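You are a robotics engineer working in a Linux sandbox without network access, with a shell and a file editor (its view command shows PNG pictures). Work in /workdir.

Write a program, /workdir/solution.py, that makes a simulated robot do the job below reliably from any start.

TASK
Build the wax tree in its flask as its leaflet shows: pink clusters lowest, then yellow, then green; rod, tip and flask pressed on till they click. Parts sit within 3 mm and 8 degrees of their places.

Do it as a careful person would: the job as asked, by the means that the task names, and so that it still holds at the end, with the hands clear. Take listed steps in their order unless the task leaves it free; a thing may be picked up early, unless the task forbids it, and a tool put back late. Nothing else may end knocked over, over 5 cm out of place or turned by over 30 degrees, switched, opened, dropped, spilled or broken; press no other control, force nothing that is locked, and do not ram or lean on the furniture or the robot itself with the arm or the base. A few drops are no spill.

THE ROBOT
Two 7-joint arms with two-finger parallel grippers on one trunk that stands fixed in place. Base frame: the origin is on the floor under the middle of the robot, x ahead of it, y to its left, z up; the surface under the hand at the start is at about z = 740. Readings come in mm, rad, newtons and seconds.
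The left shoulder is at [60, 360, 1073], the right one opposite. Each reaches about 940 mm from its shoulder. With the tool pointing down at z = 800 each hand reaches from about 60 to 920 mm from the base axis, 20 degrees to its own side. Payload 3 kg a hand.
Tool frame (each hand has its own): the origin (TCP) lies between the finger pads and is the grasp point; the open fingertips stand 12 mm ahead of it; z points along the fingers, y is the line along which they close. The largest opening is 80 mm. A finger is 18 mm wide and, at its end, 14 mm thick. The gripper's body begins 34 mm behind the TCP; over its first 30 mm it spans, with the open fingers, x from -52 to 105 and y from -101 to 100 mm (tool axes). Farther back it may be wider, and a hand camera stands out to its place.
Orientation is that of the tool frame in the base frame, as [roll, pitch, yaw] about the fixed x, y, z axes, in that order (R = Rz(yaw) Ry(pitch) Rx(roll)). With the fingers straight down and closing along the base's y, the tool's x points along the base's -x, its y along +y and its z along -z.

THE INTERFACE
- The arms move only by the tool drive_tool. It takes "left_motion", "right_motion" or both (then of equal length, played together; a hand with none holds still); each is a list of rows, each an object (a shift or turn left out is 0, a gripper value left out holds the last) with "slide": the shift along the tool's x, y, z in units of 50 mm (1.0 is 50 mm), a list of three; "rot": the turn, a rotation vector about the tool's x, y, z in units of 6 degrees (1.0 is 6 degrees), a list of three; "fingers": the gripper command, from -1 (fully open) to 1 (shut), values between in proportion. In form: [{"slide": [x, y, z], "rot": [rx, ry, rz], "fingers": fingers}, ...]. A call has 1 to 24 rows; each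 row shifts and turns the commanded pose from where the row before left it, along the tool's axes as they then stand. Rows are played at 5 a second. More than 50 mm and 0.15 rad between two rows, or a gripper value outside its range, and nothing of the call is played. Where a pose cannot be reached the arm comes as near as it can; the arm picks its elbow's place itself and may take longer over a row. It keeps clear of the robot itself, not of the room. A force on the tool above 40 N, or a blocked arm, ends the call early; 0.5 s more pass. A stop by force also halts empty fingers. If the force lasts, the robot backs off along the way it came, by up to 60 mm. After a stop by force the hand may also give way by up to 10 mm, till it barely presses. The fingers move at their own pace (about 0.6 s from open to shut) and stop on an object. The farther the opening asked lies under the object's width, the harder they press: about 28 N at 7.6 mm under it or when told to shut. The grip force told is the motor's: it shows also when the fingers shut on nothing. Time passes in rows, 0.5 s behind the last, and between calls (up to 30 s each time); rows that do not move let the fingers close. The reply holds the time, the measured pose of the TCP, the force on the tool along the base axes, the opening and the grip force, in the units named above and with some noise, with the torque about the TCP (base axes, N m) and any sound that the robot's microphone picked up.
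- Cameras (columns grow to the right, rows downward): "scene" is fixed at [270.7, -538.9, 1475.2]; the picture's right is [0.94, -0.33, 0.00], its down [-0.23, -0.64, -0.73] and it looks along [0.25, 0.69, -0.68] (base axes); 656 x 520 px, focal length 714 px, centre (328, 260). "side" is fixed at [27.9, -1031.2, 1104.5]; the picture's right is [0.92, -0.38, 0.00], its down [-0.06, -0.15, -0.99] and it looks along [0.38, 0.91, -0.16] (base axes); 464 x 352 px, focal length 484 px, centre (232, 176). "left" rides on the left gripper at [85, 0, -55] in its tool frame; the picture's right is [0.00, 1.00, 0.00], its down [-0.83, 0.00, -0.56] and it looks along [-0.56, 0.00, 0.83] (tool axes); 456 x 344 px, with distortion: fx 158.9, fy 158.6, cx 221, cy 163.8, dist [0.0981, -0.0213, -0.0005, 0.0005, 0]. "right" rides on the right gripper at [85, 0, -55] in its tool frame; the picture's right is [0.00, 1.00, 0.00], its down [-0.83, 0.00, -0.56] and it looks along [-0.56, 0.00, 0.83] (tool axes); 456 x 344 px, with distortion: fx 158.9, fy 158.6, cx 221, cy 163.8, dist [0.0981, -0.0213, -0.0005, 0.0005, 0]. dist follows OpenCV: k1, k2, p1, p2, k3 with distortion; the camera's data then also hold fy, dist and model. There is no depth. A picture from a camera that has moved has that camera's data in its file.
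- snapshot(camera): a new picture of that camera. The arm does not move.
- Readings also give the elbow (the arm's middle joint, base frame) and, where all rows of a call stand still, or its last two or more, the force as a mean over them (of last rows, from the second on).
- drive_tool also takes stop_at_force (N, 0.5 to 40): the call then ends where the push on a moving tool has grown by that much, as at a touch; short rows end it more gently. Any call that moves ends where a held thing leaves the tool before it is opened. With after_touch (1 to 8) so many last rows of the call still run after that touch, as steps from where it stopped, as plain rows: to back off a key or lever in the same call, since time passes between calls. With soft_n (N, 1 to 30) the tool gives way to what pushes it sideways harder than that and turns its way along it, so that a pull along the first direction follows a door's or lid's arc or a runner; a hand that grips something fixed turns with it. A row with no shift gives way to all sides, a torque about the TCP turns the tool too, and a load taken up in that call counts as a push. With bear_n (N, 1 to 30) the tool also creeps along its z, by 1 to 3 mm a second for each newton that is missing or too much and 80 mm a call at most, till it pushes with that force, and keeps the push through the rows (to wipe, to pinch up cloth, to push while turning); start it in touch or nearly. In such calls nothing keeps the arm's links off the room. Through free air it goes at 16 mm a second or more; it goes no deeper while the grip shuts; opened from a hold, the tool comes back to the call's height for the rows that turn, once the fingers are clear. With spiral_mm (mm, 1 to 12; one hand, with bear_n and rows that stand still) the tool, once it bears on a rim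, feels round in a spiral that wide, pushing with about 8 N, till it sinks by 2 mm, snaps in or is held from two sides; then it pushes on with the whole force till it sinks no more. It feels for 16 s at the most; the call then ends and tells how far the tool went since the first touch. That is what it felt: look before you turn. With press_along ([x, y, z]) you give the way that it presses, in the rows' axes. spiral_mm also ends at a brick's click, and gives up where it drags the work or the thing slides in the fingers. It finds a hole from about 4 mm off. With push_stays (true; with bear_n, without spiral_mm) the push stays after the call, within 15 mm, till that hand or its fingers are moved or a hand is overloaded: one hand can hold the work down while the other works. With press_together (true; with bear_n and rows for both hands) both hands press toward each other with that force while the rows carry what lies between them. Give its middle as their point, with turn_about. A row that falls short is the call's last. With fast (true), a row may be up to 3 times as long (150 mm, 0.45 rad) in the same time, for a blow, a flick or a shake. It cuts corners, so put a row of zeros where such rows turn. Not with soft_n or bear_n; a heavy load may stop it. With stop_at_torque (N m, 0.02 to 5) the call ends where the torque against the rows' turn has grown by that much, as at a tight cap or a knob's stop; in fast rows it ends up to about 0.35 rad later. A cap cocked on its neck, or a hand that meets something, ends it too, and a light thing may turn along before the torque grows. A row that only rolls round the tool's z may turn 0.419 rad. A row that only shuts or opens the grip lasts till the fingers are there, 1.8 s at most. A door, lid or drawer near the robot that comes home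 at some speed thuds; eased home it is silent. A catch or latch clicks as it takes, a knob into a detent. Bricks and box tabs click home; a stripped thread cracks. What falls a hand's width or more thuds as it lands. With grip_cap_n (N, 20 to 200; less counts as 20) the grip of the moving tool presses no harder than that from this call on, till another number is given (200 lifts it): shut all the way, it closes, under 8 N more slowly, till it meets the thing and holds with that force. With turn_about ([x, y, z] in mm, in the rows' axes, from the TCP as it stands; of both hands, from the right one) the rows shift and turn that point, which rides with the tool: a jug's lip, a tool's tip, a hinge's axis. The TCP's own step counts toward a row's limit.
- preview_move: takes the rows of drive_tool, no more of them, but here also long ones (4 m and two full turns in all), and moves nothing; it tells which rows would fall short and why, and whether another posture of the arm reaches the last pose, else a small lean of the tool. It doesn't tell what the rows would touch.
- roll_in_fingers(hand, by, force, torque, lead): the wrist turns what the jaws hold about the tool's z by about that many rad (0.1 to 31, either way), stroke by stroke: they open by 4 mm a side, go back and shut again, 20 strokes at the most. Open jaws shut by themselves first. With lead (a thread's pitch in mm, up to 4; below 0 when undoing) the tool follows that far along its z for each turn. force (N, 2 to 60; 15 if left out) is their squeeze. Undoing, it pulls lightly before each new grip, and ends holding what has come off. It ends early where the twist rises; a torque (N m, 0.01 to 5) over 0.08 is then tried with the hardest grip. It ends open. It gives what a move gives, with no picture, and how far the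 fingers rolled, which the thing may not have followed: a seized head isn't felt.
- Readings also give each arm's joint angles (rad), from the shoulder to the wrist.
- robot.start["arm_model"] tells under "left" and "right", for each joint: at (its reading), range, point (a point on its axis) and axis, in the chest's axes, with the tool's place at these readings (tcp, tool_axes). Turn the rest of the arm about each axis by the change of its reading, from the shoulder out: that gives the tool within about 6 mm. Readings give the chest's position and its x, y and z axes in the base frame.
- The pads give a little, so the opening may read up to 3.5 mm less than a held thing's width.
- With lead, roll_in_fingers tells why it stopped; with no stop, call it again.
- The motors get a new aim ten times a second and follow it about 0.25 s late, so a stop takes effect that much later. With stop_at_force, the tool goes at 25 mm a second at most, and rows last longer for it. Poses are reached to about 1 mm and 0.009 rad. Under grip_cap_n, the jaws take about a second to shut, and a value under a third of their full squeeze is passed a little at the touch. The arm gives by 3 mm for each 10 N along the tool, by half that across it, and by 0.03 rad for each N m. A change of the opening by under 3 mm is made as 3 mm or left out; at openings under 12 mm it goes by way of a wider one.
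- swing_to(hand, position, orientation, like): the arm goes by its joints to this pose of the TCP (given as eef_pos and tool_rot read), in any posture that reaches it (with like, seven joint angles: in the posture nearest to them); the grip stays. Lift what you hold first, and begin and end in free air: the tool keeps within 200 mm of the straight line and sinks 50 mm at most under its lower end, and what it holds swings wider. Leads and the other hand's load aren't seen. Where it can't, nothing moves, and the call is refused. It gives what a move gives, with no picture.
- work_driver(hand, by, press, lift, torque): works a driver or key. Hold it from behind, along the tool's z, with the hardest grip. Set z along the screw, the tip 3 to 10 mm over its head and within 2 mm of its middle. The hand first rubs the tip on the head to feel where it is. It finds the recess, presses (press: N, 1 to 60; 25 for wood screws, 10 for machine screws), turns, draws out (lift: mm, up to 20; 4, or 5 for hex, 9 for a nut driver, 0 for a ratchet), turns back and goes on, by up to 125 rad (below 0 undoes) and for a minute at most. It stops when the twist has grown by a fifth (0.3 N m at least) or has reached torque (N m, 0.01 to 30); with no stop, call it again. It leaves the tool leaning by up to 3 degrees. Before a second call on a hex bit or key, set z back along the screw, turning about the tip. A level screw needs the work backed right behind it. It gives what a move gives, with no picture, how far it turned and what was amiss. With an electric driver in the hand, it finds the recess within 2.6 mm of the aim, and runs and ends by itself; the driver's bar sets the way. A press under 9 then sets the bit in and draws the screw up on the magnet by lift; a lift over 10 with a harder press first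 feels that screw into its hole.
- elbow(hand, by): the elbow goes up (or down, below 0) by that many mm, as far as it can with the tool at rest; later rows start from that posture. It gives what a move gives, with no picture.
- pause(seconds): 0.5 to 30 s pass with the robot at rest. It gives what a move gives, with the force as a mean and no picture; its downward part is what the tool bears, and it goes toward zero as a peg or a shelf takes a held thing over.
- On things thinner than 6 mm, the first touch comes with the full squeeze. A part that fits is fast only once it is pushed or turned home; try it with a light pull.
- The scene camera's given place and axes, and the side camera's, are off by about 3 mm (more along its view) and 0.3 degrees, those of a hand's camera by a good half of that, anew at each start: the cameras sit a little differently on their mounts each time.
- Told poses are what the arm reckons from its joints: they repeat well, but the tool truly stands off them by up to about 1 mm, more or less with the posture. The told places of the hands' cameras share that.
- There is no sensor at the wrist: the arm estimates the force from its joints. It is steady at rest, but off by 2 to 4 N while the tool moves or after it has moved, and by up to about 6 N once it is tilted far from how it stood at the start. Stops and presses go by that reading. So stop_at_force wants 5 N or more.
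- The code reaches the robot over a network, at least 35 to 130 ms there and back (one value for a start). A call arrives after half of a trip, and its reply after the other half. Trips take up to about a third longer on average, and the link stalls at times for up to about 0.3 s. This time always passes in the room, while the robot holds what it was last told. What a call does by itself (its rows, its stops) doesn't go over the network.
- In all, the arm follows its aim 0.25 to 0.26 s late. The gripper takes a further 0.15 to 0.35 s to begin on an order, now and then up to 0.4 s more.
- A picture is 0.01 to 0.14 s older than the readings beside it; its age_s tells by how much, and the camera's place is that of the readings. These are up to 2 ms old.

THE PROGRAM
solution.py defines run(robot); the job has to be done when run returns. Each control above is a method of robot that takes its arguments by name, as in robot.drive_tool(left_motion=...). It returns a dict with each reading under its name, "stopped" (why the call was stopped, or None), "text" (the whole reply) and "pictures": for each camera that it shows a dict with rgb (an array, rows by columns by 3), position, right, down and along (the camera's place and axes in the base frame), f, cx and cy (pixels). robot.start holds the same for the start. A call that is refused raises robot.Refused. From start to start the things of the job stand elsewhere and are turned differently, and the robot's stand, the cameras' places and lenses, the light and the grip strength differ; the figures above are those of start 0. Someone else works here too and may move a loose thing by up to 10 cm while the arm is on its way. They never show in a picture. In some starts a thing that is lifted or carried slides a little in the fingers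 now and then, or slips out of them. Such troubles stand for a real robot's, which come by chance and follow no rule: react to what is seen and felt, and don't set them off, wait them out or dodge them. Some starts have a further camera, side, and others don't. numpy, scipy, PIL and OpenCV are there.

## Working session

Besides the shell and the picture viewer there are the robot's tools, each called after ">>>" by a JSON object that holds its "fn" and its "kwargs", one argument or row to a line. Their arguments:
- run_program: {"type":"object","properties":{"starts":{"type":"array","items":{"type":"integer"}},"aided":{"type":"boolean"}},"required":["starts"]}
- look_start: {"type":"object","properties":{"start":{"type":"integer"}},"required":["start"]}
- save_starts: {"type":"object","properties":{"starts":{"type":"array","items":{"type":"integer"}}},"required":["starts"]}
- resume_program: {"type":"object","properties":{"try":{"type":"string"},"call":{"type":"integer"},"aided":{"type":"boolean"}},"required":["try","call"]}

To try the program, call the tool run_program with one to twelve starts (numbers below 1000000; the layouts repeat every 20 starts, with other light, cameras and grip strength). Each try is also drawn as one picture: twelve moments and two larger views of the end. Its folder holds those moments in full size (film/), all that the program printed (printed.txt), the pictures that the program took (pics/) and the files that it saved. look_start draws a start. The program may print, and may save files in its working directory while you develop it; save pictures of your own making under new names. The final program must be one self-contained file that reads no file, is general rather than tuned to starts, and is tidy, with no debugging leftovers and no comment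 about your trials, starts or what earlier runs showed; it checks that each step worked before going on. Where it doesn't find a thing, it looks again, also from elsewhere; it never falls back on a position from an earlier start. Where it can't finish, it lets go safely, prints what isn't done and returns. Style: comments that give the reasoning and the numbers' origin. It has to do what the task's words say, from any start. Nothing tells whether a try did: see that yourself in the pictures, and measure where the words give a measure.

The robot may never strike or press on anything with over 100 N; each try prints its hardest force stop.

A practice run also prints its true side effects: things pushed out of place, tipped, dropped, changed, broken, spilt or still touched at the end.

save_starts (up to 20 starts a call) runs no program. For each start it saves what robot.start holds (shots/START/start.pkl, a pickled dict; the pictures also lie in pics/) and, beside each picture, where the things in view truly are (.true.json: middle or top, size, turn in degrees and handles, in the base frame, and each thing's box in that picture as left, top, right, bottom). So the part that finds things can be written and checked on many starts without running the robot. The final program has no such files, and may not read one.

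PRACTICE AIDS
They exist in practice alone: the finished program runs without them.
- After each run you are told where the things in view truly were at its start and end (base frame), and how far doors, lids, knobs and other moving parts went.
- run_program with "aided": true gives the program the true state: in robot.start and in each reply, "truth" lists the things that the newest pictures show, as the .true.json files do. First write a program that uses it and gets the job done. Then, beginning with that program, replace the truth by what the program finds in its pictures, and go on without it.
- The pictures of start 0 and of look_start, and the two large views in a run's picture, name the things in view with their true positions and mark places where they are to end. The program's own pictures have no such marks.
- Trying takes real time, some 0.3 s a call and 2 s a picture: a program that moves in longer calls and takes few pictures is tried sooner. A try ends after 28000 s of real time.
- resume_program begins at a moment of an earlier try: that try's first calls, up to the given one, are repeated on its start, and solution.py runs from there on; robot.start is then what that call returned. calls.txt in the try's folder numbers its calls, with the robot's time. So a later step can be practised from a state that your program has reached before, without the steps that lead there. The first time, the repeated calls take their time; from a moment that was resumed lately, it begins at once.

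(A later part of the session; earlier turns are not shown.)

```bash
cd /workdir; cat src/a_head.py src/b_shapes.py src/c_vision.py
```

```text
"""Builds the wax tree in its flask, in the order of the leaflet.

    1 base   2 rod, pressed in   3 two pink   4 two yellow   5 four green clusters,
    each a quarter turn from the one below   6 tip, pressed on   7 flask, pressed on   8 sleeve

Parts are found by fitting their outlines to the hand camera's pictures. Every grip is chosen from
many by its clearance from the other things, and every step is looked at before the next begins.
Lengths are in mm and angles in rad, in the base frame unless a comment says otherwise.
"""
import itertools
from typing import NamedTuple

import cv2
import numpy as np
from scipy import ndimage, optimize, stats
from scipy.spatial import ConvexHull, cKDTree
from scipy.spatial.transform import Rotation

TABLE = 740.0                      # height of the table top, given with the robot
UP = np.array([0.0, 0.0, 1.0])
DOWN = np.diag([-1.0, 1.0, -1.0])  # tool axes with the fingers down, closing along the base's y
deg = np.radians


class Unfinished(Exception):
    """The job cannot go on."""


def turn(vector):
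    return Rotation.from_rotvec(vector).as_matrix()


def turn_of(matrix):
    return Rotation.from_matrix(matrix).as_rotvec()


def wrap(angle, period=2 * np.pi):
    return (angle + period / 2) % period - period / 2


def pose(position, axes=np.eye(3)):
    frame = np.eye(4)
    frame[:3, :3], frame[:3, 3] = axes, position
    return frame


def shifted(frame, shift):
    return pose(shift) @ frame


def place(frame, points):
    return points @ frame[:3, :3].T + frame[:3, 3]


def distance(frame, other):
    return np.linalg.norm((frame - other)[:3, 3])


def angle_between(frame, other):
    return np.linalg.norm(turn_of(frame[:3, :3].T @ other[:3, :3]))


def yaw_of(frame):
    return np.arctan2(frame[1, 0], frame[0, 0])


def hand_axes(yaw, pitch=0.0):
    """Fingers down and turned by yaw; a pitch above 0 leans the hand so that its camera rises."""
    return turn(yaw * UP) @ DOWN @ turn([0, pitch, 0])


# ---------------------------------------------------------------------------------------- shapes
# A shape is a list of convex pieces, each given by its corners. The sizes are measured on the
# parts' coloured outlines. A part's origin is the middle of its foot; a cluster's long axis is its x.

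def circle(radius, z, count=20):
    angles = np.arange(count) * 2 * np.pi / count
    return np.stack([radius * np.cos(angles), radius * np.sin(angles), np.full(count, z)], 1)


def cylinder(radius, foot, top, count=20):
    return np.vstack([circle(radius, foot, count), circle(radius, top, count)])


def lathed(profile, count):
    """A round body from (radius, height) pairs, in short pieces that bend with the lens."""
    return [np.vstack([circle(*low, count), circle(*high, count)])
            for low, high in zip(profile, profile[1:])]


def tube(outer, inner, height, count):
    rings = np.stack([circle(r, z, count) for r in (outer, inner) for z in (0, height)], 1)
    return [np.vstack([rings[i - 1], rings[i]]) for i in range(count)]


def box(xs, ys, zs):
    return np.array(list(itertools.product(xs, ys, zs)), float)


def upright_disc(middle, radius, thickness):
    return cylinder(radius, -thickness / 2, thickness / 2, 12)[:, [0, 2, 1]] + middle


def ball(middle, radius):
    return np.vstack([circle(radius * np.cos(a), radius * np.sin(a), 10)
                      for a in deg([-70, -35, 0, 35, 70])]) + middle


def cluster(pattern, angles):
    """A hub with a fan of like patterns on either side."""
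    return tube(8.5, 5.75, 11, 12) + [piece @ turn(deg(side + angle) * UP).T
                                      for side in (0, 180) for angle in angles for piece in pattern]


STALK = box((8, 14), (-0.8, 0.8), (4.7, 6.3))
HOOK = [box((9, 14.2), (-1.2, 1.2), (0.6, 10.7)), box((13, 17.6), (-1.1, 1.1), (1, 4.5)),
        box((17, 23), (-0.2, 0.2), (3.4, 4))]
HUB, ROD_LENGTH, FLASK_LENGTH, FLASK_RADIUS = 11.0, 111.0, 126.0, 30.0
CLUSTERS = ('pink', 'yellow', 'green')
SHAPES = {
    'pink': cluster([STALK, ball([17.6, 0, 6], 5.8)], (-31, 0, 31)),
    'yellow': cluster([STALK, upright_disc([17.4, 0, 6.1], 4.6, 2.7)], (-35, -11.7, 11.7, 35)),
    'green': cluster(HOOK, (-35, -17.5, 0, 17.5, 35)),
    'base': [cylinder(36.6, 2.2, 14.8, 32)],
    'rod': [cylinder(4.5, 0, 10, 12), cylinder(7.3, 10, 15.3)]      # stub and collar
    + lathed([(4.85, z) for z in [*np.arange(14, 103, HUB), 107.5]] + [(3.5, ROD_LENGTH)], 12),
    'tip': [cylinder(8.2, 0, 12.3)],
    'flask': lathed([(FLASK_RADIUS, z) for z in np.linspace(0, FLASK_LENGTH, 10)], 28),
    'sleeve': tube(32.3, 28.8, 34, 24),
}


def finger_shape(opening):
    """The two fingers in the tool's axes: a pad, and an arm that slopes out to the body."""
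    finger = [box((-9, 9), (0, 14), (-6, 12)),
              np.vstack([box((-9, 9), (1, 15), (-4,)), box((-11, 11), (8, 27), (-34,))])]
    return [(piece + [0, opening / 2, 0]) * [1, side, 1] for piece in finger for side in (1, -1)]


BODY = [np.vstack([box((-18, 18), (-102, 102), (-34,)), box((-31, 31), (-102, 102), (-80, -100))]),
        box((-52, -28), (-15, 15), (-82, -45)),                                  # plug
        box((74, 110), (-18, 18), (-82, -46)),                                   # camera
        np.vstack([box((25,), (-9, 9), (-99, -91)), box((80,), (-9, 9), (-74, -66))]),  # its stalk
        box((-30, 30), (0, 90), (-150, -110)),                                   # wrist socket
        cylinder(48, -265, -100, 8)]                                             # wrist


# ---------------------------------------------------------------------------------------- vision
# Colours are told by their tint against the table's: (log red/green, log blue/green) less that of
# the table in the same picture, which takes out the light and the camera's cast. For each wax or
# rubber colour: the range of the tint's direction in degrees, and the strengths over which a pixel
# goes from table to part. Measured tints: pink (0.7, 0), red (1.35, -0.3), orange (1, -1),
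# yellow (0.45, -1.3), green (-0.55, -0.7), and GREY for steel, black rubber and the walls.
TINTS = {'pink': (-25, 25, 0.25, 0.6), 'rod': (-30, 10, 0.4, 1.0), 'tip': (-30, 10, 0.4, 1.0),
         'sleeve': (-56, -32, 0.45, 0.95), 'yellow': (-92, -54, 0.35, 0.9),
         'green': (-165, -102, 0.15, 0.65)}
GREY = np.array([0.26, -0.22])
ALIKE = [{'pink', 'rod', 'tip'}, {'base', 'flask'}]    # too near in tint to be told apart at an edge


def ramp(value, low, high):
    return np.clip((value - low) / (high - low), 0, 1).astype(np.float32)


class Part:
    """A part of the kit and where it is. state: 'loose', 'held' or 'built'."""

    def __init__(self, kind, frame, shape=None):
        self.kind, self.frame, self.state = kind, frame, 'loose'
        self.own_shape = shape

    @property
    def shape(self):
        """The pieces that can be seen: a rod that stands has its stub in a hole."""
        stands = self.kind == 'rod' and self.state != 'held' and self.frame[2, 2] > 0.7
        return self.own_shape or SHAPES[self.kind][int(stands):]

    def lies(self):
        return abs(self.frame[2, 2]) < 0.5

    def pieces(self):
        return [place(self.frame, piece) for piece in self.shape]

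    def corners(self):
        return place(self.frame, np.vstack(self.shape))

    def middle(self):
        own = np.vstack(self.shape)
        return place(self.frame, (own.min(0) + own.max(0)) / 2)


class View:
    """One picture of a hand camera, with the fingers masked."""

    def __init__(self, picture, tool, opening, mount):
        self.picture, self.masks, self.scenery = picture, {}, {}
        self.size = np.array(picture['rgb'].shape[1::-1])
        self.remount(mount)
        hand = [place(tool, piece) for piece in finger_shape(opening)]
        self.open = cv2.dilate(self.draw(hand), np.ones((5, 5))) == 0
        palm = self.project(place(tool, box((18,), (-100, -50, 0, 50, 100), (-34,))))
        self.open[int(palm[:, 1].min()) - 6:] = False

        # The table is the commonest bluish tint among what lies below the camera.
        logs = np.log(picture['rgb'].astype(np.float32) + 4)
        tint, shade = logs[..., [0, 2]] - logs[..., 1:2], logs.mean(2)
        bluish = self.open & (tint[..., 1] - tint[..., 0] > 0.12) & (tint[..., 1] > 0.02)
        bluish = bluish if bluish.any() else self.open
        counts, us, vs = np.histogram2d(*tint[bluish].T, bins=60, range=[[-0.8, 0.4], [-0.4, 0.8]])
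        i, j = np.unravel_index(ndimage.gaussian_filter(counts, 1).argmax(), counts.shape)
        table = self.open & (np.linalg.norm(tint - [us[i] + 0.01, vs[j] + 0.01], axis=2) < 0.08)
        table = table if table.any() else bluish
        self.tint = tint - np.median(tint[table], axis=0)
        self.shade = shade - np.median(shade[table])

    def remount(self, mount):
        """mount: the camera's shift and turn from its told place, in its own axes."""
        told = np.array([self.picture[name] for name in ('right', 'down', 'along')], float)
        self.position = np.asarray(self.picture['position']) + mount[:3] @ told
        self.axes = turn(mount[3:]) @ told

    def project(self, points):
        camera = self.picture
        local = (points - self.position) @ self.axes.T
        # What lies far outside the picture is drawn in to where the lens model still holds.
        depth = np.maximum(local[..., 2], np.hypot(local[..., 0], local[..., 1]) / 1.9 + 1e-6)
        x, y = local[..., 0] / depth, local[..., 1] / depth
        k1, k2, p1, p2, k3 = camera.get('dist', np.zeros(5))
        rr = x * x + y * y
        gain = 1 + rr * (k1 + rr * (k2 + rr * k3))
        x, y = (x * gain + 2 * p1 * x * y + p2 * (rr + 2 * x * x),
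                y * gain + p1 * (rr + 2 * y * y) + 2 * p2 * x * y)
        return np.stack([camera['f'] * x + camera['cx'],
                         camera.get('fy', camera['f']) * y + camera['cy']], -1)

    def draw(self, pieces, corner=(0, 0), size=None, fine=1):
        """How far the pieces cover each pixel of a window, drawn `fine` times finer."""
        width, height = self.size if size is None else size
        canvas = np.zeros((height * fine, width * fine), np.uint8)
        if pieces:
            pixels = (self.project(np.vstack(pieces)) - corner + 0.5) * fine - 0.5
            pixels = np.round(pixels * 16).astype(np.int32)
            for piece in np.split(pixels, np.cumsum([len(piece) for piece in pieces])[:-1]):
                cv2.fillConvexPoly(canvas, cv2.convexHull(piece), 255, shift=4)
        canvas = cv2.resize(canvas, (int(width), int(height)), interpolation=cv2.INTER_AREA)
        return canvas.astype(np.float32) / 255

    def mask(self, kind):
        """For each pixel, from 0 to 1, how far it has the colour of that kind of part."""
        if kind not in self.masks:
            strength = np.linalg.norm(self.tint, axis=2)
            if kind in TINTS:
                first, last, low, high = TINTS[kind]
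                hue = np.degrees(np.arctan2(self.tint[..., 1], self.tint[..., 0]))
                mask = ramp(strength, low, high) * ramp(np.minimum(hue - first, last - hue), -2, 3)
                if kind == 'pink':      # red is a stronger pink that leans to yellow
                    mask *= 1 - ramp(strength, 0.9, 1.1) * ramp(hue, -4, -8)
            elif kind == 'table':
                mask = ramp(strength, 0.16, 0.08)
            else:
                grey = ramp(np.linalg.norm(self.tint - GREY, axis=2), 0.27, 0.13)
                mask = grey * ramp(self.shade, -0.15, -0.4) if kind == 'base' else grey
            self.masks[kind] = mask * self.open
        return self.masks[kind]

    def sample(self, image, points):
        """The image's values where the points show; 0 outside of it."""
        pixels = self.project(points)
        return ndimage.map_coordinates(image.astype(np.float32),
                                       [pixels[..., 1], pixels[..., 0]], order=1)


class Window:
    """The piece of a view round one part, without what may hide the part or be taken for it."""

    def __init__(self, view, part, others, reach):
        self.view, self.shape = view, part.shape
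        corners = part.corners()
        pixels = view.project(corners)
        self.scale = view.picture['f'] / np.linalg.norm(part.middle() - view.position)   # px a mm
        border = reach * self.scale + 4
        self.corner = np.clip(pixels.min(0) - border, 0, view.size - 2).astype(int)
        end = np.clip(pixels.max(0) + border, self.corner + 2, view.size).astype(int)
        self.size = end - self.corner
        self.fine = int(np.clip(320 // self.size.max(), 2, 5))
        alike = next((kinds for kinds in ALIKE if part.kind in kinds), {part.kind})
        # Its like on the tree overlap it too much to be masked, so they are drawn with it.
        kin = [other for other in others if other is not part and other.kind == part.kind
               and other.state == 'built' and other.kind in CLUSTERS]
        hiding = [piece for other in others if other is not part and other not in kin
                  and (other.kind in alike or other.corners()[:, 2].max() > corners[:, 2].min() + 3)
                  for piece in other.pieces()]
        hiding += view.scenery.get(part.kind, [])
        area = np.s_[self.corner[1]:end[1], self.corner[0]:end[0]]
        hidden = cv2.dilate(view.draw(hiding, self.corner, self.size), np.ones((5, 5))) > 0
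        self.known = (view.open[area] & ~hidden).astype(np.float32)
        self.colour = view.mask(part.kind)[area] * self.known
        whole = np.ptp(pixels, axis=0).prod()
        framed = np.ptp(np.clip(pixels, 0, view.size), axis=0).prod() / max(whole, 1)
        alone = view.draw(part.pieces(), self.corner, self.size, self.fine)
        self.seen = framed * (alone * self.known).sum() / max(alone.sum(), 1)
        self.kin = view.draw([piece for other in kin for piece in other.pieces()],
                             self.corner, self.size, self.fine)

    def outline(self, frame):
        pieces = [place(frame, piece) for piece in self.shape]
        return np.maximum(self.view.draw(pieces, self.corner, self.size, self.fine), self.kin)

    def misfit(self, frame, blur):
        return cv2.GaussianBlur(self.outline(frame) * self.known - self.colour, (0, 0), blur).ravel()

    def overlap(self, frame):
        """Common area of outline and colour over their mean area: 1 for a perfect fit."""
        drawn, colour = (cv2.GaussianBlur(image, (0, 0), 1.0)
                         for image in (self.outline(frame) * self.known, self.colour))
        return 2 * np.minimum(drawn, colour).sum() / max(drawn.sum() + colour.sum(), 1)


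def fit(part, views, others, free='xyw', reach=6.0):
    """Moves the part till its outline covers its colour in the views. Returns the overlap,
    or None where no view shows enough of it.

    free: x, y, z for shifts along and u, v, w for turns about the base axes.
    reach: about how far the part may be off.
    """
    windows = [Window(view, part, others, reach) for view in views]
    windows = [window for window in windows if window.seen > 0.3]
    if not windows:
        return None
    scale = max(window.scale for window in windows)
    middle, radius = part.middle(), np.ptp(part.corners(), axis=0).max() / 2
    # A step of one unit moves the outline by about half a pixel.
    units = np.diag([1, 1, 1, 1 / radius, 1 / radius, 1 / radius]) * 0.5 / scale
    units = units[['xyzuvw'.index(name) for name in free]]

    def moved(steps):
        change = steps @ units
        return pose(middle + change[:3], turn(change[3:])) @ shifted(part.frame, -middle)

    def misfit(steps, blur):
        return np.concatenate([window.misfit(moved(steps), blur) for window in windows])

    steps = np.zeros(len(free))
    for blur in (max(1.5, reach * scale / 2), 1.0):       # Gauss-Newton, blurred at first
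        for _ in range(6):
            rest = misfit(steps, blur)
            slopes = np.stack([misfit(steps + unit, blur) - misfit(steps - unit, blur)
                               for unit in np.eye(len(free))], 1) / 2
            normal = slopes.T @ slopes
            step = np.linalg.solve(normal + np.eye(len(free)) * (1e-3 * normal.max() + 1e-6),
                                   -slopes.T @ rest)
            steps += np.clip(step, -4 * blur, 4 * blur)
            if np.abs(step).max() < 0.15 * blur:
                break
    part.frame = moved(steps)
    return float(np.average([window.overlap(part.frame) for window in windows],
                            weights=[window.seen * window.scale for window in windows]))


def calibrate(views, parts):
    """The camera's offset on its mount: that which makes the views agree on the small parts."""
    marks = [part for part in parts if part.kind in ('pink', 'yellow', 'green', 'tip')]
    sightings = []
    for view, (index, mark) in itertools.product(views, enumerate(marks)):
        probe = Part(mark.kind, mark.frame)
        others = [part for part in parts if part is not mark]
        if Window(view, probe, others, 0).seen > 0.95 and fit(probe, [view], others, 'xy') > 0.6:
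            sightings.append((view, index, view.project(probe.middle())))
    middles = np.array([mark.middle() for mark in marks])

    def misfit(values):
        for view in views:
            view.remount(values[:6])
        points = middles + np.pad(values[6:].reshape(-1, 2), ((0, 0), (0, 1)))
        errors = [(view.project(points[index]) - pixel) / 0.3 for view, index, pixel in sightings]
        # The mount is told to be off by some 2 mm and 0.2 degrees.
        return np.concatenate(errors + [values[:3] / 2, values[3:6] / deg(0.3), values[6:] / 10])

    return optimize.least_squares(misfit, np.zeros(6 + 2 * len(marks)), loss='soft_l1',
                                  x_scale='jac').x[:6]
```

```bash
cd /workdir; cat src/d_room.py src/e_arm.py src/f_plan.py
```

```text
# ------------------------------------------------------------------------------------------ room
CELL = 5.0
GRID = np.stack(np.meshgrid(np.arange(150, 1150, CELL), np.arange(-550, 800, CELL), [0.0],
                            indexing='ij'), -1)[:, :, 0]
LEAFLET_SLOPE = deg(61.5)       # the leaflets stand like tents, with their faces at this slope
# The least overlap of a find. True ones give 0.7 to 0.95; the other kit's grey plate gives a
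# flask up to 0.8, so that needs more.
SURE = {**dict.fromkeys(SHAPES, 0.55), 'base': 0.7, 'flask': 0.83}
KIT_WIDTH = 800.0               # this kit lies within that of the table's left end; another follows


class Room:
    """What stays where it is: the table's edges, the wall, the leaflets and other people's things."""

    def __init__(self, views):
        ground = GRID + TABLE * UP
        free = np.max([view.sample(view.mask('table'), ground) for view in views], axis=0) > 0.5
        xs, ys = GRID[:, 0, 0], GRID[0, :, 1]
        rows = np.flatnonzero(free[:, (ys > 0) & (ys < 400)].mean(1) > 0.5)
        if len(rows) < 40:
            raise Unfinished('the table is not in view')
        self.front = xs[rows[0]]
        self.left = ys[np.flatnonzero(free[rows[5]:rows[35]].mean(0) > 0.5)[-1]]

        # The leaflet is 420 wide, so its foot hides over half of a band of 700 along the wall.
        band = (ys < self.left) & (ys > self.left - 700)
        foot = rows[35] + np.argmax(free[rows[35]:, band].mean(1) < 0.55)
        strip = free[foot - 7:foot + 7, band]
        edge = strip[0] & ~strip[-1]
        across, depth = ys[band][edge], xs[foot - 7] + CELL * (strip[:, edge].sum(0) - 0.5)
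        self.foot = np.poly1d(stats.theilslopes(depth, across, method='joint')[:2])

        # Half-spaces n.p + d > 0 in which the robot has to stay; the wall is 15 beyond the table.
        face = np.array([-1, self.foot[1], 1 / np.tan(LEAFLET_SLOPE)])
        self.walls = np.array([[0, -1, 0, self.left + 15],
                               np.append(face, self.foot[0] - face[2] * TABLE) / np.linalg.norm(face)])
        self.things = np.zeros((0, 3))

    def inside(self, points, margin=0.0):
        x, y = points[..., 0], points[..., 1]
        return (x > self.front + margin) & (x < self.foot(y) - margin) & (y < self.left - margin)

    def scenery(self):
        """For each kind of part, tiles of the table's plane beyond which its colour shows too:
        the wall and the leaflets are grey, and the floor is green."""
        ys = np.arange(-900, self.left + 300, 50)
        back = [box((self.foot(y) - 4, self.foot(y) + 200), (y - 25, y + 25), (TABLE,)) for y in ys]
        left = [box((x - 25, x + 25), (self.left, self.left + 150), (TABLE,))
                for x in np.arange(self.front, 1100, 50)]
        front = [box((x - 100, x), (y - 25, y + 25), (TABLE,)) for y in ys
                 for x in self.front + 3 - np.arange(0, 400, 100)]
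        return {'base': back + left, 'flask': back + left, 'green': front}

    def map_things(self, views, parts):
        """The tops of all that is neither table nor kit: columns end where a view sees past them."""
        kit = [cv2.dilate(view.draw([part.corners() for part in parts]), np.ones((7, 7))) > 0 for view in views]
        columns = GRID[self.inside(GRID, 15)] + TABLE * UP
        tops = []
        for height in np.arange(2, 200, 6):
            points = columns + height * UP
            past = np.max([view.sample(view.mask('table'), points) for view in views], axis=0)
            strange = np.sum([view.sample(view.open & ~known, points)
                              for view, known in zip(views, kit)], axis=0)
            solid = (past < 0.5) & (strange > 1.5)
            if height > 2:
                tops.append(points[~solid] - 3 * UP)
            columns = columns[solid]
        self.things = np.vstack(tops + [columns + 200 * UP])


def candidates(kind, views, room, count):
    """Places on the table where the views agree on the colour of that kind."""
    heights, radius = {'rod': ((35, 55, 75, 95, 115), 4), 'flask': ((30,), 24), 'base': ((6,), 28),
                       'sleeve': ((17,), 32), 'tip': ((8,), 6)}.get(kind, ((6,), 14))
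    colour, shown = (sum(view.sample(image(view), GRID + (TABLE + height) * UP)
                         for view in views for height in heights)
                     for image in (lambda view: view.mask(kind), lambda view: view.open))
    area = room.inside(GRID, 5) & (GRID[..., 1] > room.left - KIT_WIDTH)
    agreed = np.where(room.inside(GRID), colour / np.maximum(shown, 1), 0)
    score = ndimage.gaussian_filter(agreed, 0.6 * radius / CELL)
    peaks = area & (score == ndimage.maximum_filter(score, 7)) & (score > 0.12)
    return GRID[peaks][np.argsort(-score[peaks])[:count]] + TABLE * UP


def postures(kind, spot):
    """The ways in which a part of that kind may stand or lie at the spot."""
    yaws = [turn(yaw * UP) for yaw in deg(np.arange(0, 180, 22.5))]
    if kind == 'flask':
        lying = [axes @ turn([0, np.pi / 2, 0]) for axes in yaws]
        return [pose(spot)] + [pose(spot + FLASK_RADIUS * UP - axes[:, 2] * FLASK_LENGTH / 2, axes)
                               for axes in lying]
    if kind == 'rod':
        return [pose(spot + 10 * UP)]       # its holder's floor is 10 thick
    return [pose(spot, axes) for axes in (yaws if kind in CLUSTERS else yaws[:1])]


def free_axes(part):
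    """What a fit can tell of a part on the table: a round part that stands has no turn to it."""
    return 'xyw' if part.kind in CLUSTERS or part.lies() else 'xy'


def find(kind, count, views, room, others):
    """Up to `count` parts of that kind, the best fits first."""
    found = []
    for spot in candidates(kind, views, room, count + 3):
        part = Part(kind, pose(spot))
        windows = [Window(view, part, others, 70 if kind == 'flask' else 15) for view in views]
        part.frame = max(postures(kind, spot),
                         key=lambda frame: sum(window.overlap(frame) for window in windows))
        fit(part, views, others, free_axes(part), 12)
        windows = [Window(view, part, others, 12) for view in views]
        overlaps = [window.overlap(part.frame) for window in windows if window.seen > 0.55]
        if len(overlaps) > 1 and np.mean(overlaps) > SURE[kind] and room.inside(part.middle(), 5):
            found.append((np.mean(overlaps), part))
    parts = []
    for _, part in sorted(found, key=lambda entry: -entry[0]):
        if all(np.linalg.norm(part.middle() - other.middle()) > 20 for other in parts):
            parts.append(part)
    return parts[:count]


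# ------------------------------------------------------------------------------------------- arm
class Retry(Exception):
    """Something is not as it was thought to be: look round again and begin the step anew."""


class Arm:
    """One arm: its kinematics, its moves, its jaws and what they hold."""

    def __init__(self, robot, side):
        self.robot, self.side = robot, side
        model = robot.start['arm_model'][side]
        chest = pose(robot.start['chest position'], np.transpose(robot.start['chest axes']))
        self.zero, self.limits = np.array(model['at']), np.array(model['range'])
        self.axes = np.array(model['axis']) @ chest[:3, :3].T
        self.axes /= np.linalg.norm(self.axes, axis=1, keepdims=True)
        self.pivots = place(chest, np.array(model['point']))
        self.zero_tool = chest @ pose(model['tcp'], Rotation.from_matrix(
            np.transpose(model['tool_axes'])).as_matrix())
        self.mount = np.zeros(6)    # the camera's offset, see calibrate()
        self.wall = np.inf          # y of the wall on the left
        self.load = {}              # held part -> its frame in the tool's axes
        self.clicked = False
        self.gripped_at = 0.0       # the opening when the load was taken
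        self.read(robot.start)

    def links(self, joints):
        """How each link has moved from where the arm's model has it."""
        frames, frame = [], np.eye(4)
        for axes, pivot in zip(turn(self.axes * (joints - self.zero)[:, None]), self.pivots):
            frame = frame @ pose(pivot - axes @ pivot, axes)
            frames.append(frame)
        return frames

    def tool_at(self, joints):
        return self.links(joints)[-1] @ self.zero_tool

    def forearm(self, joints):
        """Middles of two balls of 55 that hold the forearm's end, which bulges to its left."""
        return place(self.links(joints)[4], self.pivots[5] + np.outer([0, 80], self.axes[5]))

    def reach(self, tool, joints, fixed=None):
        """Moves all joints but the fixed one as little as may be till the tool has that pose.
        Returns them, or None where the pose is out of reach."""
        joints = joints.copy()
        for _ in range(40):
            links = np.array(self.links(joints))
            now = links[-1] @ self.zero_tool
            error = np.append((tool - now)[:3, 3] / 300, turn_of(tool[:3, :3] @ now[:3, :3].T))
            if np.abs(error).max() < 3e-4:
                within = np.all((joints > self.limits[:, 0] + 0.1) & (joints < self.limits[:, 1] - 0.1))
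                # The arm is stretched at an elbow of 0.47; with the forearm rolled far it moves badly.
                return joints if within and joints[3] > 0.58 and abs(joints[4]) < 1.5 else None
            axes = np.einsum('ijk,ik->ij', links[:, :3, :3], self.axes)
            levers = now[:3, 3] - np.einsum('ijk,ik->ij', links[:, :3, :3], self.pivots) - links[:, :3, 3]
            slopes = np.hstack([np.cross(axes, levers) / 300, axes]) * (np.arange(7) != fixed)[:, None]
            step = np.linalg.solve(slopes @ slopes.T + 1e-3 * np.eye(7), slopes @ error)
            joints += step / max(1, np.abs(step).max() / 0.4)
        return None

    def solve(self, tool):
        """Joint angles for the tool's pose with the elbow straight up, or None if out of reach."""
        offset = tool[:3, 3] - self.pivots[0]
        bearing = np.arctan2(offset[1], offset[0])
        middle = self.limits[6].mean()
        roll = wrap(np.arctan2(-tool[0, 1], tool[1, 1]) - bearing - middle) + middle
        joints = self.reach(tool, np.array([-bearing, 0.4, 0, 1.9, 0, 0.9, roll]), fixed=2)
        lack = 0 if joints is None else self.forearm(joints)[:, 1].max() + 80 - self.wall
        if lack > 0:
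            # Near the wall the elbow swings inward, which turns the bulge back by 110 mm a rad.
            swung = joints + np.array([1.0, 0.2, -1.0, 0, 0, 0, -min(lack / 110, 0.6)])
            swung = self.reach(tool, swung, fixed=6)
            joints = joints if swung is None else swung
        return joints

    def read(self, reply):
        axes = Rotation.from_euler('xyz', reply[self.side + '_tool_rot']).as_matrix()
        self.tool = pose(reply[self.side + '_eef_pos'], axes)
        self.joints = np.array(reply[self.side + '_joint angles'])
        self.opening = reply[self.side + '_gripper_width']
        self.squeeze = reply[self.side + '_grip_force']
        self.clicked |= any(line.startswith('heard') and ('snap' in line or 'click' in line)
                            for line in reply['text'].splitlines())
        for part, hold in self.load.items():
            part.frame = self.tool @ hold
        return reply['stopped']

    def carrying(self, frame, height=0.0):
        """The tool's pose that has the held part at that frame, or that much over it."""
        hold, = self.load.values()
        return shifted(frame @ np.linalg.inv(hold), height * UP)

    def drive(self, rows, **options):
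        """Plays the rows; returns why they were stopped, or None."""
        for first in range(0, len(rows), 24):
            motion = {self.side + '_motion': rows[first:first + 24]}
            stopped = self.read(self.robot.drive_tool(**motion, **options))
            if stopped:
                return stopped
        return None

    def slide(self, target, pace=20.0, **options):
        """Goes straight to the pose, `pace` mm a row, and comes to rest there.

        The rows are reckoned from the measured pose, so a second slide takes out what the first
        one left. Returns why the move was stopped, or None.
        """
        shift, axes = (target - self.tool)[:3, 3], self.tool[:3, :3]
        swing = turn_of(axes.T @ target[:3, :3])
        count = int(np.ceil(max(np.linalg.norm(shift) / pace, np.linalg.norm(swing) / 0.1, 1)))
        rows = [{'slide': ((axes @ turn(swing * i / count)).T @ shift / count / 50).tolist(),
                 'rot': (swing / count / deg(6)).tolist()} for i in range(count)]
        return self.drive(rows + [{}], **options)

    def go(self, target, pace=20.0, within=3.0, **options):
        """A slide that has to end within that many mm of the pose."""
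        for _ in range(4):
            stopped = self.slide(target, pace, **options)
            if stopped:
                raise Retry(stopped)
            miss = distance(target, self.tool)
            if max(miss, 60 * angle_between(target, self.tool)) < within:
                return
        if miss > within + 1.5:
            raise Retry(f'the {self.side} hand stays {miss:.0f} mm short of its aim')

    def swing(self, joints):
        """Goes by the joints, which unlike rows leaves the elbow where it was planned."""
        target = self.tool_at(joints)
        try:
            stopped = self.read(self.robot.swing_to(
                hand=self.side, position=target[:3, 3].tolist(), like=joints.tolist(),
                orientation=Rotation.from_matrix(target[:3, :3]).as_euler('xyz').tolist()))
        except self.robot.Refused:
            stopped = None
            for between in np.linspace(self.joints, joints, 5)[1:]:
                stopped = stopped or self.slide(self.tool_at(between), 30)
        if stopped:
            raise Retry(stopped)

    def jaws(self, opening):
        row = {'fingers': float(np.clip(1 - opening / 40, -1, 1))}
        if self.drive([row]):       # a stop may have halted the fingers
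            self.drive([row])

    def clamp(self, width, soft):
        """Grips with the full force, or a soft thing by 8 mm. Returns whether the jaws met it."""
        self.jaws(width - 8 if soft else 0)
        return self.squeeze > 5 and max(width - (7 if soft else 4), 2) < self.opening < width + 2

    def pinch(self, width):
        """Grips wax with 1 to 4 N. Returns whether the jaws met it.

        Wax cracks under the 20 N that come once the opening asked is 1 mm under its width. The
        jaws' least step is 3 mm, though, and is made for an order of 2: so from 2 mm over the
        width an order for just the width takes them in by that 1 mm without asking for it.
        """
        for attempt in range(4):
            self.jaws(width + 2.0 - 0.4 * attempt)
            if self.squeeze < 1.0:
                self.jaws(max(self.opening - 2.2, width - 0.7 - 0.3 * attempt))
            if self.squeeze >= 0.7:
                return True
            self.jaws(width + 6)
        return False


# -------------------------------------------------------------------------------------- planning
# Where the jaws meet a cluster: its length as they read it, and the turns from its long axis at
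# which they close on the tips of its patterns just as they do along that axis.
SPANS = {'pink': (46.2, (0, -32, 32)), 'yellow': (45.0, (0, -24, 24)),
         'green': (46.8, (0, -17.5, 17.5, -35, 35))}
HUB_WIDTH = 16.55
YAWS = deg(np.arange(0, 360, 15))


class Grip(NamedTuple):
    """A way to take a part. One that is not good only serves to put the part down elsewhere."""
    cost: float
    frame: np.ndarray       # the part's frame, or one that is the same by the part's symmetry
    hold: np.ndarray        # that frame in the tool's axes
    width: float
    opening: float
    good: bool

    def tool(self):
        return self.frame @ np.linalg.inv(self.hold)

    def arc(self):
        """For a flask taken by its end: the tool's poses as it tilts the flask up on its foot.
        The table bears the foot all the way; in the air the flask would droop in the pads."""
        axis = self.frame[:3, 2]
        if not self.good or abs(axis[2]) > 0.5:
            return []
        edge = self.frame[:3, 3] - FLASK_RADIUS * UP
        return [pose(edge + UP * min(1, angle), turn(np.cross(axis, UP) * angle)) @ shifted(self.tool(), -edge)
                for angle in deg(np.arange(15, 91, 15))]


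def grips(part):
    """All ways to take the part where it is."""
    kind = part.kind

    def grip(cost, frame, height, at, yaw, pitch, width, good=False):
        """The tool, turned so in that frame, with its point `at` on the part's axis."""
        axes, good = hand_axes(yaw, deg(pitch)), good or pitch == 0
        hold = np.linalg.inv(pose(height * UP - axes @ at, axes))
        opening = min(width + (9 if kind in CLUSTERS else 20), 80)
        return Grip(cost + abs(pitch) / 5 + 20 * (not good), frame, hold, width, opening, good)

    if kind in CLUSTERS:
        length, turns = SPANS[kind]
        for yaw in (0, np.pi):
            for off, pitch in itertools.product(turns, (0, 8, -8, 15, -15)):
                height = 2 + abs(pitch) / 10        # the fingertips stay 2 off the table
                yield grip(abs(off) / 10, part.frame, height, (0, 0, 12), yaw + deg(90 + off), pitch, length)
            if kind != 'green':     # the green hooks would wedge on an upright pad
                yield grip(6, part.frame, 2, (0, 0, 12), yaw, 0, HUB_WIDTH)
            for off, pitch in itertools.product((0, 12, -12), (22, 30, 38)):
                # Only the pads' corners go down between the fans, 4 deep on the hub.
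                yield grip(abs(off) / 3, part.frame, 7, (-4, 0, 12), yaw + deg(off), pitch, HUB_WIDTH)
    elif kind == 'flask' and part.lies():
        for end, roll in itertools.product((part.frame[:3, 2], -part.frame[:3, 2]), (0, 12, -12, 22, -22)):
            axes = np.stack([-UP, np.cross(end, -UP), end], 1) @ turn(deg(roll) * UP)
            frame = pose(part.middle() - end * FLASK_LENGTH / 2, axes)
            # Leaning out over one end, the hand can stand the flask up by leaning the other way.
            for pitch in (-45, -55, -65):
                yield grip(abs(roll) / 3, frame, FLASK_LENGTH - 13, (0, 0, 2), 0, pitch, 60, True)
            for pitch, height in itertools.product((-76, -90), (63, 83, 43)):
                yield grip(abs(roll) / 3 + abs(height - 63) / 4, frame, height, (0, 0, 6), 0, pitch, 60)
    elif kind == 'flask':
        # Closing across the last grip, whose jaws have centred the flask the other way.
        for yaw in YAWS:
            yield grip(8 * abs(np.cos(yaw)), part.frame, 118, (0, 0, 0), yaw, 0, 60)
    else:
        # The rod is taken by its top and the soft sleeve by its wall.
        height, at, width, pitches = {
            'rod': (93, (0, 0, 0), 10, (0,)), 'tip': (3, (0, 0, 12), 16.6, (0, 15, 30, -15)),
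            'base': (5, (0, 0, 12), 73, (0, 15)), 'sleeve': (34, (0, 30, 0), 5, (0, 15, -15))}[kind]
        for yaw, pitch in itertools.product(YAWS, pitches):
            yield grip(0, part.frame, height, at, yaw, pitch, width)


def hand_pieces(opening, load):
    """(piece in the tool's axes, room that it needs) for the hand and what it holds."""
    near = finger_shape(opening) + [place(hold, np.vstack(part.shape)) for part, hold in load.items()]
    return [(piece, 2.5) for piece in near] + [(piece, 7.0) for piece in BODY]


def wall_gap(arm, joints, tool, pieces, room):
    """Room to spare toward the wall and the leaflet, for the hand and the forearm."""
    normals, offsets = room.walls[:, :3].T, room.walls[:, 3]
    corners = place(tool, np.vstack([piece for piece, _ in pieces]))
    return min((corners @ normals + offsets).min() - 7,
               (arm.forearm(joints) @ normals + offsets).min() - 55 - 7)


def things_gap(tool, pieces, tops):
    """Room to spare toward the table and toward the points `tops`, from there upward."""
    gap = place(tool, np.vstack(BODY))[:, 2].min() - TABLE - 7
    for piece, margin in pieces:
        corners = place(tool, piece)
        near = tops[np.all((tops > corners.min(0) - 25), axis=1)
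                    & np.all(tops[:, :2] < corners[:, :2].max(0) + 25, axis=1)]
        if gap >= 0 and len(near):
            faces = ConvexHull(np.vstack([corners, corners + 400 * UP])).equations
            gap = min(gap, (near @ faces[:, :3].T + faces[:, 3]).max(1).min() - margin)
    return gap


def clearance(arm, tool, opening, load, room, tops, then=()):
    """Room to spare, in mm, for the hand to come straight down to the pose; below 0 it can't.

    tops: points on all that it must not touch. then: poses that it has to pass next.
    """
    pieces, gap, joints = hand_pieces(opening, load), np.inf, None
    way = [shifted(tool, height * UP) for height in np.linspace(max(TABLE + 190 - tool[2, 3], 80), 0, 4)]
    if len(then):
        way += [*then, shifted(then[-1], 60 * UP), shifted(then[-1], 120 * UP)]
    for step in way:
        joints = arm.solve(step) if joints is None else arm.reach(step, joints)
        if joints is None:
            return -np.inf
        gap = min(gap, wall_gap(arm, joints, step, pieces, room))
    for step in (tool, *then):
        gap = min(gap, things_gap(step, pieces, tops)) if gap >= 0 else gap
    return gap


def grip_gap(arm, grip, room, tops):
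    """The clearance of a grip, and of the place where it stands a flask up."""
    arc = grip.arc()
    if arc:
        foot = (arc[-1] @ grip.hold)[:3, 3]
        if not room.inside(foot, 50) or np.linalg.norm((tops - foot)[:, :2], axis=1).min() < 45:
            return -1
    return clearance(arm, grip.tool(), grip.opening, {}, room, tops, arc)


def cheapest(options, gap_of):
    """Of (cost, option) pairs the one that is cheapest once tight room counts; None if none fits."""
    best, least = None, np.inf
    for cost, option in sorted(options, key=lambda pair: pair[0]):
        if cost >= least:
            break
        gap = gap_of(*option)
        cost += max(0, 10 - gap)
        if gap >= 0 and cost < least:
            best, least = option, cost
    return best
```

```bash
cd /workdir; cat src/g_bench.py
```

```text
# ----------------------------------------------------------------------------------------- bench
KIT = {'rod': 1, 'base': 1, 'sleeve': 1, 'flask': 1, 'pink': 2, 'tip': 1, 'yellow': 2, 'green': 4}
PARKED = {'left': pose([330, 330, 1120], DOWN), 'right': pose([300, -480, 1120], DOWN)}
MIDDLE = {'left': pose([450, 150, 1080], DOWN), 'right': pose([450, -200, 1080], DOWN)}
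# Two rows of views, from over the leaflet's top (1005) and no nearer the wall than the shoulder.
SURVEY = ([pose([420, y, 1045], hand_axes(0, deg(20))) for y in (340, 120, -100)]
          + [pose([620, y, 1035], hand_axes(0, deg(10))) for y in (-80, 130, 340)])
TOUCH = 8.0     # N: the least force stop that the arm's own estimate doesn't set off
LYING = pose([-FLASK_LENGTH / 2, 0, FLASK_RADIUS], turn([0, np.pi / 2, 0]))    # a flask, about a spot


def turned(position, yaws=YAWS):
    return [pose(position, turn(yaw * UP)) for yaw in yaws]


def outward(tool):
    """A cost for a camera that looks toward the robot, where the green floor is behind all."""
    return 25 * max(tool[0, 0], 0)


def stands_mirrored(part):
    """The steel flask, once it stands, mirrors the table and has no outline of its own."""
    return part.kind == 'flask' and not part.lies()


class Bench:
    """The two arms and what they know of the table: looking, moving about, taking and leaving."""

    def __init__(self, robot):
        self.robot = robot
        self.left, self.right = Arm(robot, 'left'), Arm(robot, 'right')
        self.room, self.parts, self.just_surveyed = None, [], False
        self.offsets = itertools.cycle([[0, 0, 0], [-100, -150, 0], [100, 150, 0], [100, -150, 0], [-100, 150, 0]])

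    def of(self, kind=None, state=None):
        return [part for part in self.parts if kind in (None, part.kind) and state in (None, part.state)]

    def tops(self, without=()):
        """Points on everything that stands on the table."""
        return np.vstack([self.room.things] + [part.corners() for part in self.parts
                                               if part not in without and part.state != 'held'])

    # -- moving about

    def lowest(self, arm, tool):
        pieces = hand_pieces(80, arm.load)
        return place(tool, np.vstack([piece for piece, _ in pieces]))[:, 2].min()

    def ceiling(self, arm):
        """The height above which all is free where that arm works, save the leaflet and the wall."""
        if not self.parts:
            return TABLE + 200
        tops = self.tops()
        if arm is self.left:
            tops = tops[tops[:, 1] > self.room.left - KIT_WIDTH]
        return tops[:, 2].max(initial=TABLE + FLASK_LENGTH) + 10

    def hover(self, arm, tool):
        """The pose straight over this one at which hand and load clear everything."""
        return shifted(tool, max(0, self.ceiling(arm) + 20 - self.lowest(arm, tool)) * UP)

    def rise(self, arm):
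        target = self.hover(arm, arm.tool)
        if target[2, 3] > arm.tool[2, 3] + 3:
            arm.go(target, 30, within=8)

    def way_is_free(self, arm, postures):
        pieces, ceiling = hand_pieces(80, arm.load), self.ceiling(arm)
        for start, end in zip(postures, postures[1:]):
            for joints in np.linspace(start, end, 16)[1:-1]:
                tool = arm.tool_at(joints)
                if self.lowest(arm, tool) < ceiling or (
                        self.room and wall_gap(arm, joints, tool, pieces, self.room) < 0):
                    return False
        return True

    def travel(self, arm, tool):
        """Goes up, across, and to rest over the pose. The other arm is put out of the way first."""
        other = self.right if arm is self.left else self.left
        if distance(other.tool, PARKED[other.side]) > 50 and tool is not PARKED[arm.side]:
            self.travel(other, PARKED[other.side])
        self.rise(arm)
        target = self.hover(arm, tool)
        goal = arm.solve(target)
        if goal is None:
            raise Retry(f'the {arm.side} hand cannot get over its aim')
        way = [goal]
        if not self.way_is_free(arm, [arm.joints, goal]):       # turn the hand in mid-air instead
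            middle = arm.solve(MIDDLE[arm.side])[:6]
            way = [np.append(middle, arm.joints[6]), np.append(middle, goal[6]), goal]
        for joints in way:
            arm.swing(joints)
        arm.go(target)

    def best_pose(self, arm, tools, tops, opening=80):
        """Of these poses for the empty hand, the nearest that has room; None if none has."""
        best = cheapest([(3 * angle_between(arm.tool, tool) + outward(tool), (tool,)) for tool in tools],
                        lambda tool: clearance(arm, tool, opening, {}, self.room, tops))
        return best and best[0]

    # -- looking

    def look(self, arm):
        picture = self.robot.snapshot(camera=arm.side)['pictures'][arm.side]
        view = View(picture, arm.tool, arm.opening, arm.mount)
        view.scenery = self.room.scenery() if self.room else {}
        return view

    def views(self, arm, tools):
        views = []
        for tool in tools:
            self.travel(arm, tool)
            views.append(self.look(arm))
        return views

    def close_views(self, arm, offset):
        """Three views round a point near the middle of the small parts."""
        small = [part.middle() for part in self.parts if part.kind in CLUSTERS]
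        spot = np.median(small or [MIDDLE['left'][:3, 3]], axis=0) + offset
        most_left = self.room.left - 230 if arm is self.left else 100
        spot = np.clip(spot, [440, 0, TABLE], [max(self.room.foot(200) - 130, 440), most_left, TABLE])
        return self.views(arm, [pose(spot, hand_axes(yaw)) for yaw in deg([60, -30, -120])])

    def measure(self, part, views, free, reach=6.0, others=None):
        """The frame that the views give the part, which has to be about where it was thought."""
        probe = Part(part.kind, part.frame, part.shape)
        others = others or [other for other in self.parts if other is not part]
        overlap = fit(probe, views, others, free, reach)
        if overlap is None or overlap < 0.5 or distance(probe.frame, part.frame) > 2 * reach:
            raise Retry(f'the {part.kind} is not where it should be')
        return probe.frame

    def check_load(self, view, slack=3.0):
        """The part must still sit in the left hand as it was taken. Against the far background
        its outline reads some 1 mm off, so the hold that was reckoned on the table is kept."""
        part, = self.left.load
        if Window(view, part, self.parts, 0).seen > 0.35:
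            if distance(self.measure(part, [view], 'xy', 4), part.frame) > slack:
                raise Retry(f'the {part.kind} has slid in the fingers')

    def inspect(self, view):
        """Someone else may have moved a part into the hand's way: those in full view are checked."""
        for part in self.of(state='loose'):
            near = np.linalg.norm(part.middle() - view.position) < 330
            if near and not stands_mirrored(part) and Window(view, part, self.parts, 0).seen > 0.9:
                self.measure(part, [view], 'xy')

    def find_kit(self, views):
        """Finds anew all that is loose, and the base with whatever has been built on it."""
        self.parts = [part for part in self.parts if part.state != 'loose' or stands_mirrored(part)]
        for base in self.of('base', 'built'):
            for found in find('base', 1, views, self.room, self.of(state='held')):
                if distance(found.frame, base.frame) > 8:
                    self.shift_tree((found.frame - base.frame)[:3, 3])
        for kind, count in KIT.items():
            if len(self.of(kind)) < count:
                self.parts += find(kind, count - len(self.of(kind)), views, self.room, self.parts)

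    def shift_tree(self, shift):
        for part in self.of(state='built'):
            part.frame = shifted(part.frame, [shift[0], shift[1], 0])

    def survey(self):
        """Finds the kit and maps the rest; each time, the close views are taken from elsewhere."""
        for _ in range(3):
            views, first = self.views(self.left, SURVEY), self.room is None
            if first:
                self.room = Room(views)
                self.left.wall = self.room.walls[0, 3]
                for view in views:
                    view.scenery = self.room.scenery()
            self.find_kit(views)
            views += self.close_views(self.left, next(self.offsets))
            if first:
                self.left.mount = calibrate(views, self.parts)
            self.find_kit(views)
            if len(self.parts) == sum(KIT.values()):
                break
        self.room.map_things(views, self.parts)
        self.just_surveyed = True

    # -- taking and leaving

    def choose(self, parts, without=()):
        """The best (arm, part, grip) for any of these parts, or None. The right arm only fetches."""
        tops = {part: self.tops([part, *without]) for part in parts}
        options = [(grip.cost + 40 * (arm is self.right), (arm, part, grip))
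                   for arm in (self.left, self.right) for part in parts for grip in grips(part)]
        return cheapest(options, lambda arm, part, grip: grip_gap(arm, grip, self.room, tops[part]))

    def blocker(self, parts):
        """The choice of a grip on a loose part that is in the way of all grips on one of these."""
        for part in parts:
            near = sorted((other for other in self.of(state='loose') if other is not part
                           and other.kind != 'rod' and np.linalg.norm(other.middle() - part.middle()) < 200),
                          key=lambda other: np.linalg.norm(other.middle() - part.middle()))
            for count, other in enumerate(near, 1):
                if self.choose([part], near[:count]):
                    return self.choose([other])
        return None

    def take(self, arm, part, grip):
        """Looks from the side and then from close above the grip, and shuts the jaws on the part.

        A view is sure only of what lies across it. The jaws will centre the part across the
        second view, so it is the first that decides how well the part is known in the hand.
        """
        def aim(height=0.0):
            return shifted(part.frame @ np.linalg.inv(grip.hold), height * UP)

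        if not arm.mount.any():
            arm.mount = calibrate(self.close_views(arm, 0), self.parts)
        part.frame, middle = grip.frame, part.middle()
        sides = [self.hover(arm, pose(middle, turn(yaw * UP)) @ shifted(aim(), -middle)) for yaw in deg([90, -90])]
        side = self.best_pose(arm, sides, self.tops()) if grip.hold[2, 2] < -0.999 else None
        views = self.views(arm, [aim() if side is None else side])
        if not self.just_surveyed:
            self.inspect(views[0])
        self.just_surveyed = False
        if not stands_mirrored(part):
            part.frame = self.measure(part, views, free_axes(part), 8)
        self.travel(arm, aim())
        arm.jaws(grip.opening)
        if not stands_mirrored(part):
            fingertips = place(aim(), np.vstack(finger_shape(grip.opening)))[:, 2].min()
            above = part.corners()[:, 2].max() + 12 - fingertips
            arm.go(aim(above), stop_at_force=TOUCH)
            views.append(self.look(arm))
            # With two sides, a free height takes up what shadows add to the outline's lower edge.
            part.frame = self.measure(part, views, free_axes(part) + 'z' * (side is not None), 3)
            part.frame[2, 3] = grip.frame[2, 3]
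            arm.go(aim(above - 6), within=0.8, stop_at_force=TOUCH)
        arm.go(aim(), within=0.8, stop_at_force=TOUCH)
        if not (arm.pinch(grip.width) if part.kind in CLUSTERS else arm.clamp(grip.width, part.kind == 'base')):
            arm.jaws(grip.opening)
            raise Retry(f'the jaws missed the {part.kind}')
        hold = np.linalg.inv(arm.tool) @ part.frame
        hold[1, 3] = grip.hold[1, 3]        # the jaws have centred it
        arm.load, arm.gripped_at, part.state = {part: hold}, arm.opening, 'held'

    def stand_up(self, arm, grip):
        part, = arm.load
        for tool in grip._replace(frame=part.frame, hold=arm.load[part]).arc():
            arm.go(tool, 12, within=4)
        arm.slide(shifted(arm.tool, -5 * UP), 2, stop_at_force=6)
        part.frame = pose([*part.frame[:2, 3], TABLE], turn(yaw_of(part.frame) * UP))
        self.release(arm, 'loose')

    def release(self, arm, state):
        """Opens just enough to come free, and goes up."""
        part, = arm.load
        arm.load, part.state = {}, state
        arm.jaws(min(arm.opening + (10 if part.kind in CLUSTERS else 18), 80))
        arm.go(shifted(arm.tool, 30 * UP), 10)
        self.rise(arm)

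    def free_spots(self):
        """Places on the table in easy reach, those with the most room round them first."""
        spots = GRID[::4, ::4].reshape(-1, 3) + TABLE * UP
        spots = spots[self.room.inside(spots, 80) & (spots[:, 1] > self.room.left - KIT_WIDTH + 100)]
        room = cKDTree(self.tops()[:, :2]).query(spots[:, :2])[0]
        reach = np.linalg.norm((spots - self.left.pivots[0])[:, :2], axis=1)
        cost = (-np.minimum(room, 150) + np.maximum(abs(reach - 520) - 130, 0)
                + np.maximum(spots[:, 1] - self.room.left + 200, 0)
                + np.maximum(spots[:, 0] - self.room.foot(spots[:, 1]) + 160, 0)
                + np.linalg.norm((spots - self.left.tool[:3, 3])[:, :2], axis=1) / 20)
        return spots[np.argsort(cost)][:150]

    def setting(self, arm, frames, without=(), allowed=lambda frame: True):
        """Of these frames for the held part, that which the hand reaches best; None if none."""
        tops = self.tops(without)

        def gap(frame):
            room = clearance(arm, arm.carrying(frame), min(arm.opening + 18, 80), arm.load, self.room, tops)
            return room if room < 0 or allowed(frame) else -1

        options = [(3 * angle_between(arm.tool, arm.carrying(frame)) + outward(arm.carrying(frame)), (frame,))
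                   for frame in frames]
        best = cheapest(options, gap)
        return best and best[0]

    def put_down(self, arm, suits=lambda spot: True):
        """Puts the held part at a free spot from which the left hand can take it well."""
        (part, hold), = arm.load.items()
        rest = LYING if abs(hold[2, 2]) < 0.3 else np.eye(4)
        tops, taken = self.tops(), []

        def handy(frame):
            return any(grip_gap(self.left, grip, self.room, tops) > 6
                       for grip in grips(Part(part.kind, frame)) if grip.good and grip.cost < 12)

        for spot in self.free_spots():
            if any(np.linalg.norm(spot - other) < 70 for other in taken) or not suits(spot):
                continue
            frame = self.setting(arm, [frame @ rest for frame in turned(spot)], allowed=handy)
            if frame is None:
                continue
            self.travel(arm, arm.carrying(frame))
            view = self.look(arm)
            ground = np.vstack([circle(radius, 0) for radius in (10, 20, 30, 40)]) + spot
            shown = view.open & (view.draw([part.corners()]) == 0)
            if view.sample(shown * (1 - view.mask('table')), ground).sum() > 8:
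                taken.append(spot)
                continue
            arm.go(arm.carrying(frame, 12), stop_at_force=TOUCH)
            # A gentle grip cannot feel the table; a firm one goes on till it does.
            arm.slide(arm.carrying(frame, 0.5 if part.kind in CLUSTERS else -4), 2, stop_at_force=6)
            part.frame = pose([*part.frame[:2, 3], frame[2, 3]], frame[:3, :3])
            self.release(arm, 'loose')
            return
        raise Unfinished(f'there is no room to put the {part.kind} down')

    def fetch(self, kind):
        """Gets a part of that kind into the left hand, upright and with the fingers straight down."""
        if self.of(kind, 'held'):
            return self.of(kind, 'held')[0]
        for _ in range(6):
            parts = self.of(kind, 'loose')
            choice = self.choose(parts) or self.blocker(parts)
            if choice is None:
                break
            arm, part, grip = choice
            self.take(arm, part, grip)
            if grip.arc():
                self.stand_up(arm, grip)
                continue
            arm.go(shifted(arm.tool, 25 * UP), 8)
            self.rise(arm)
            if part in parts and arm is self.left and grip.hold[2, 2] < -0.999:
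                return part
            self.put_down(arm)
        raise Retry(f'no {kind} lies where it can be taken')
```

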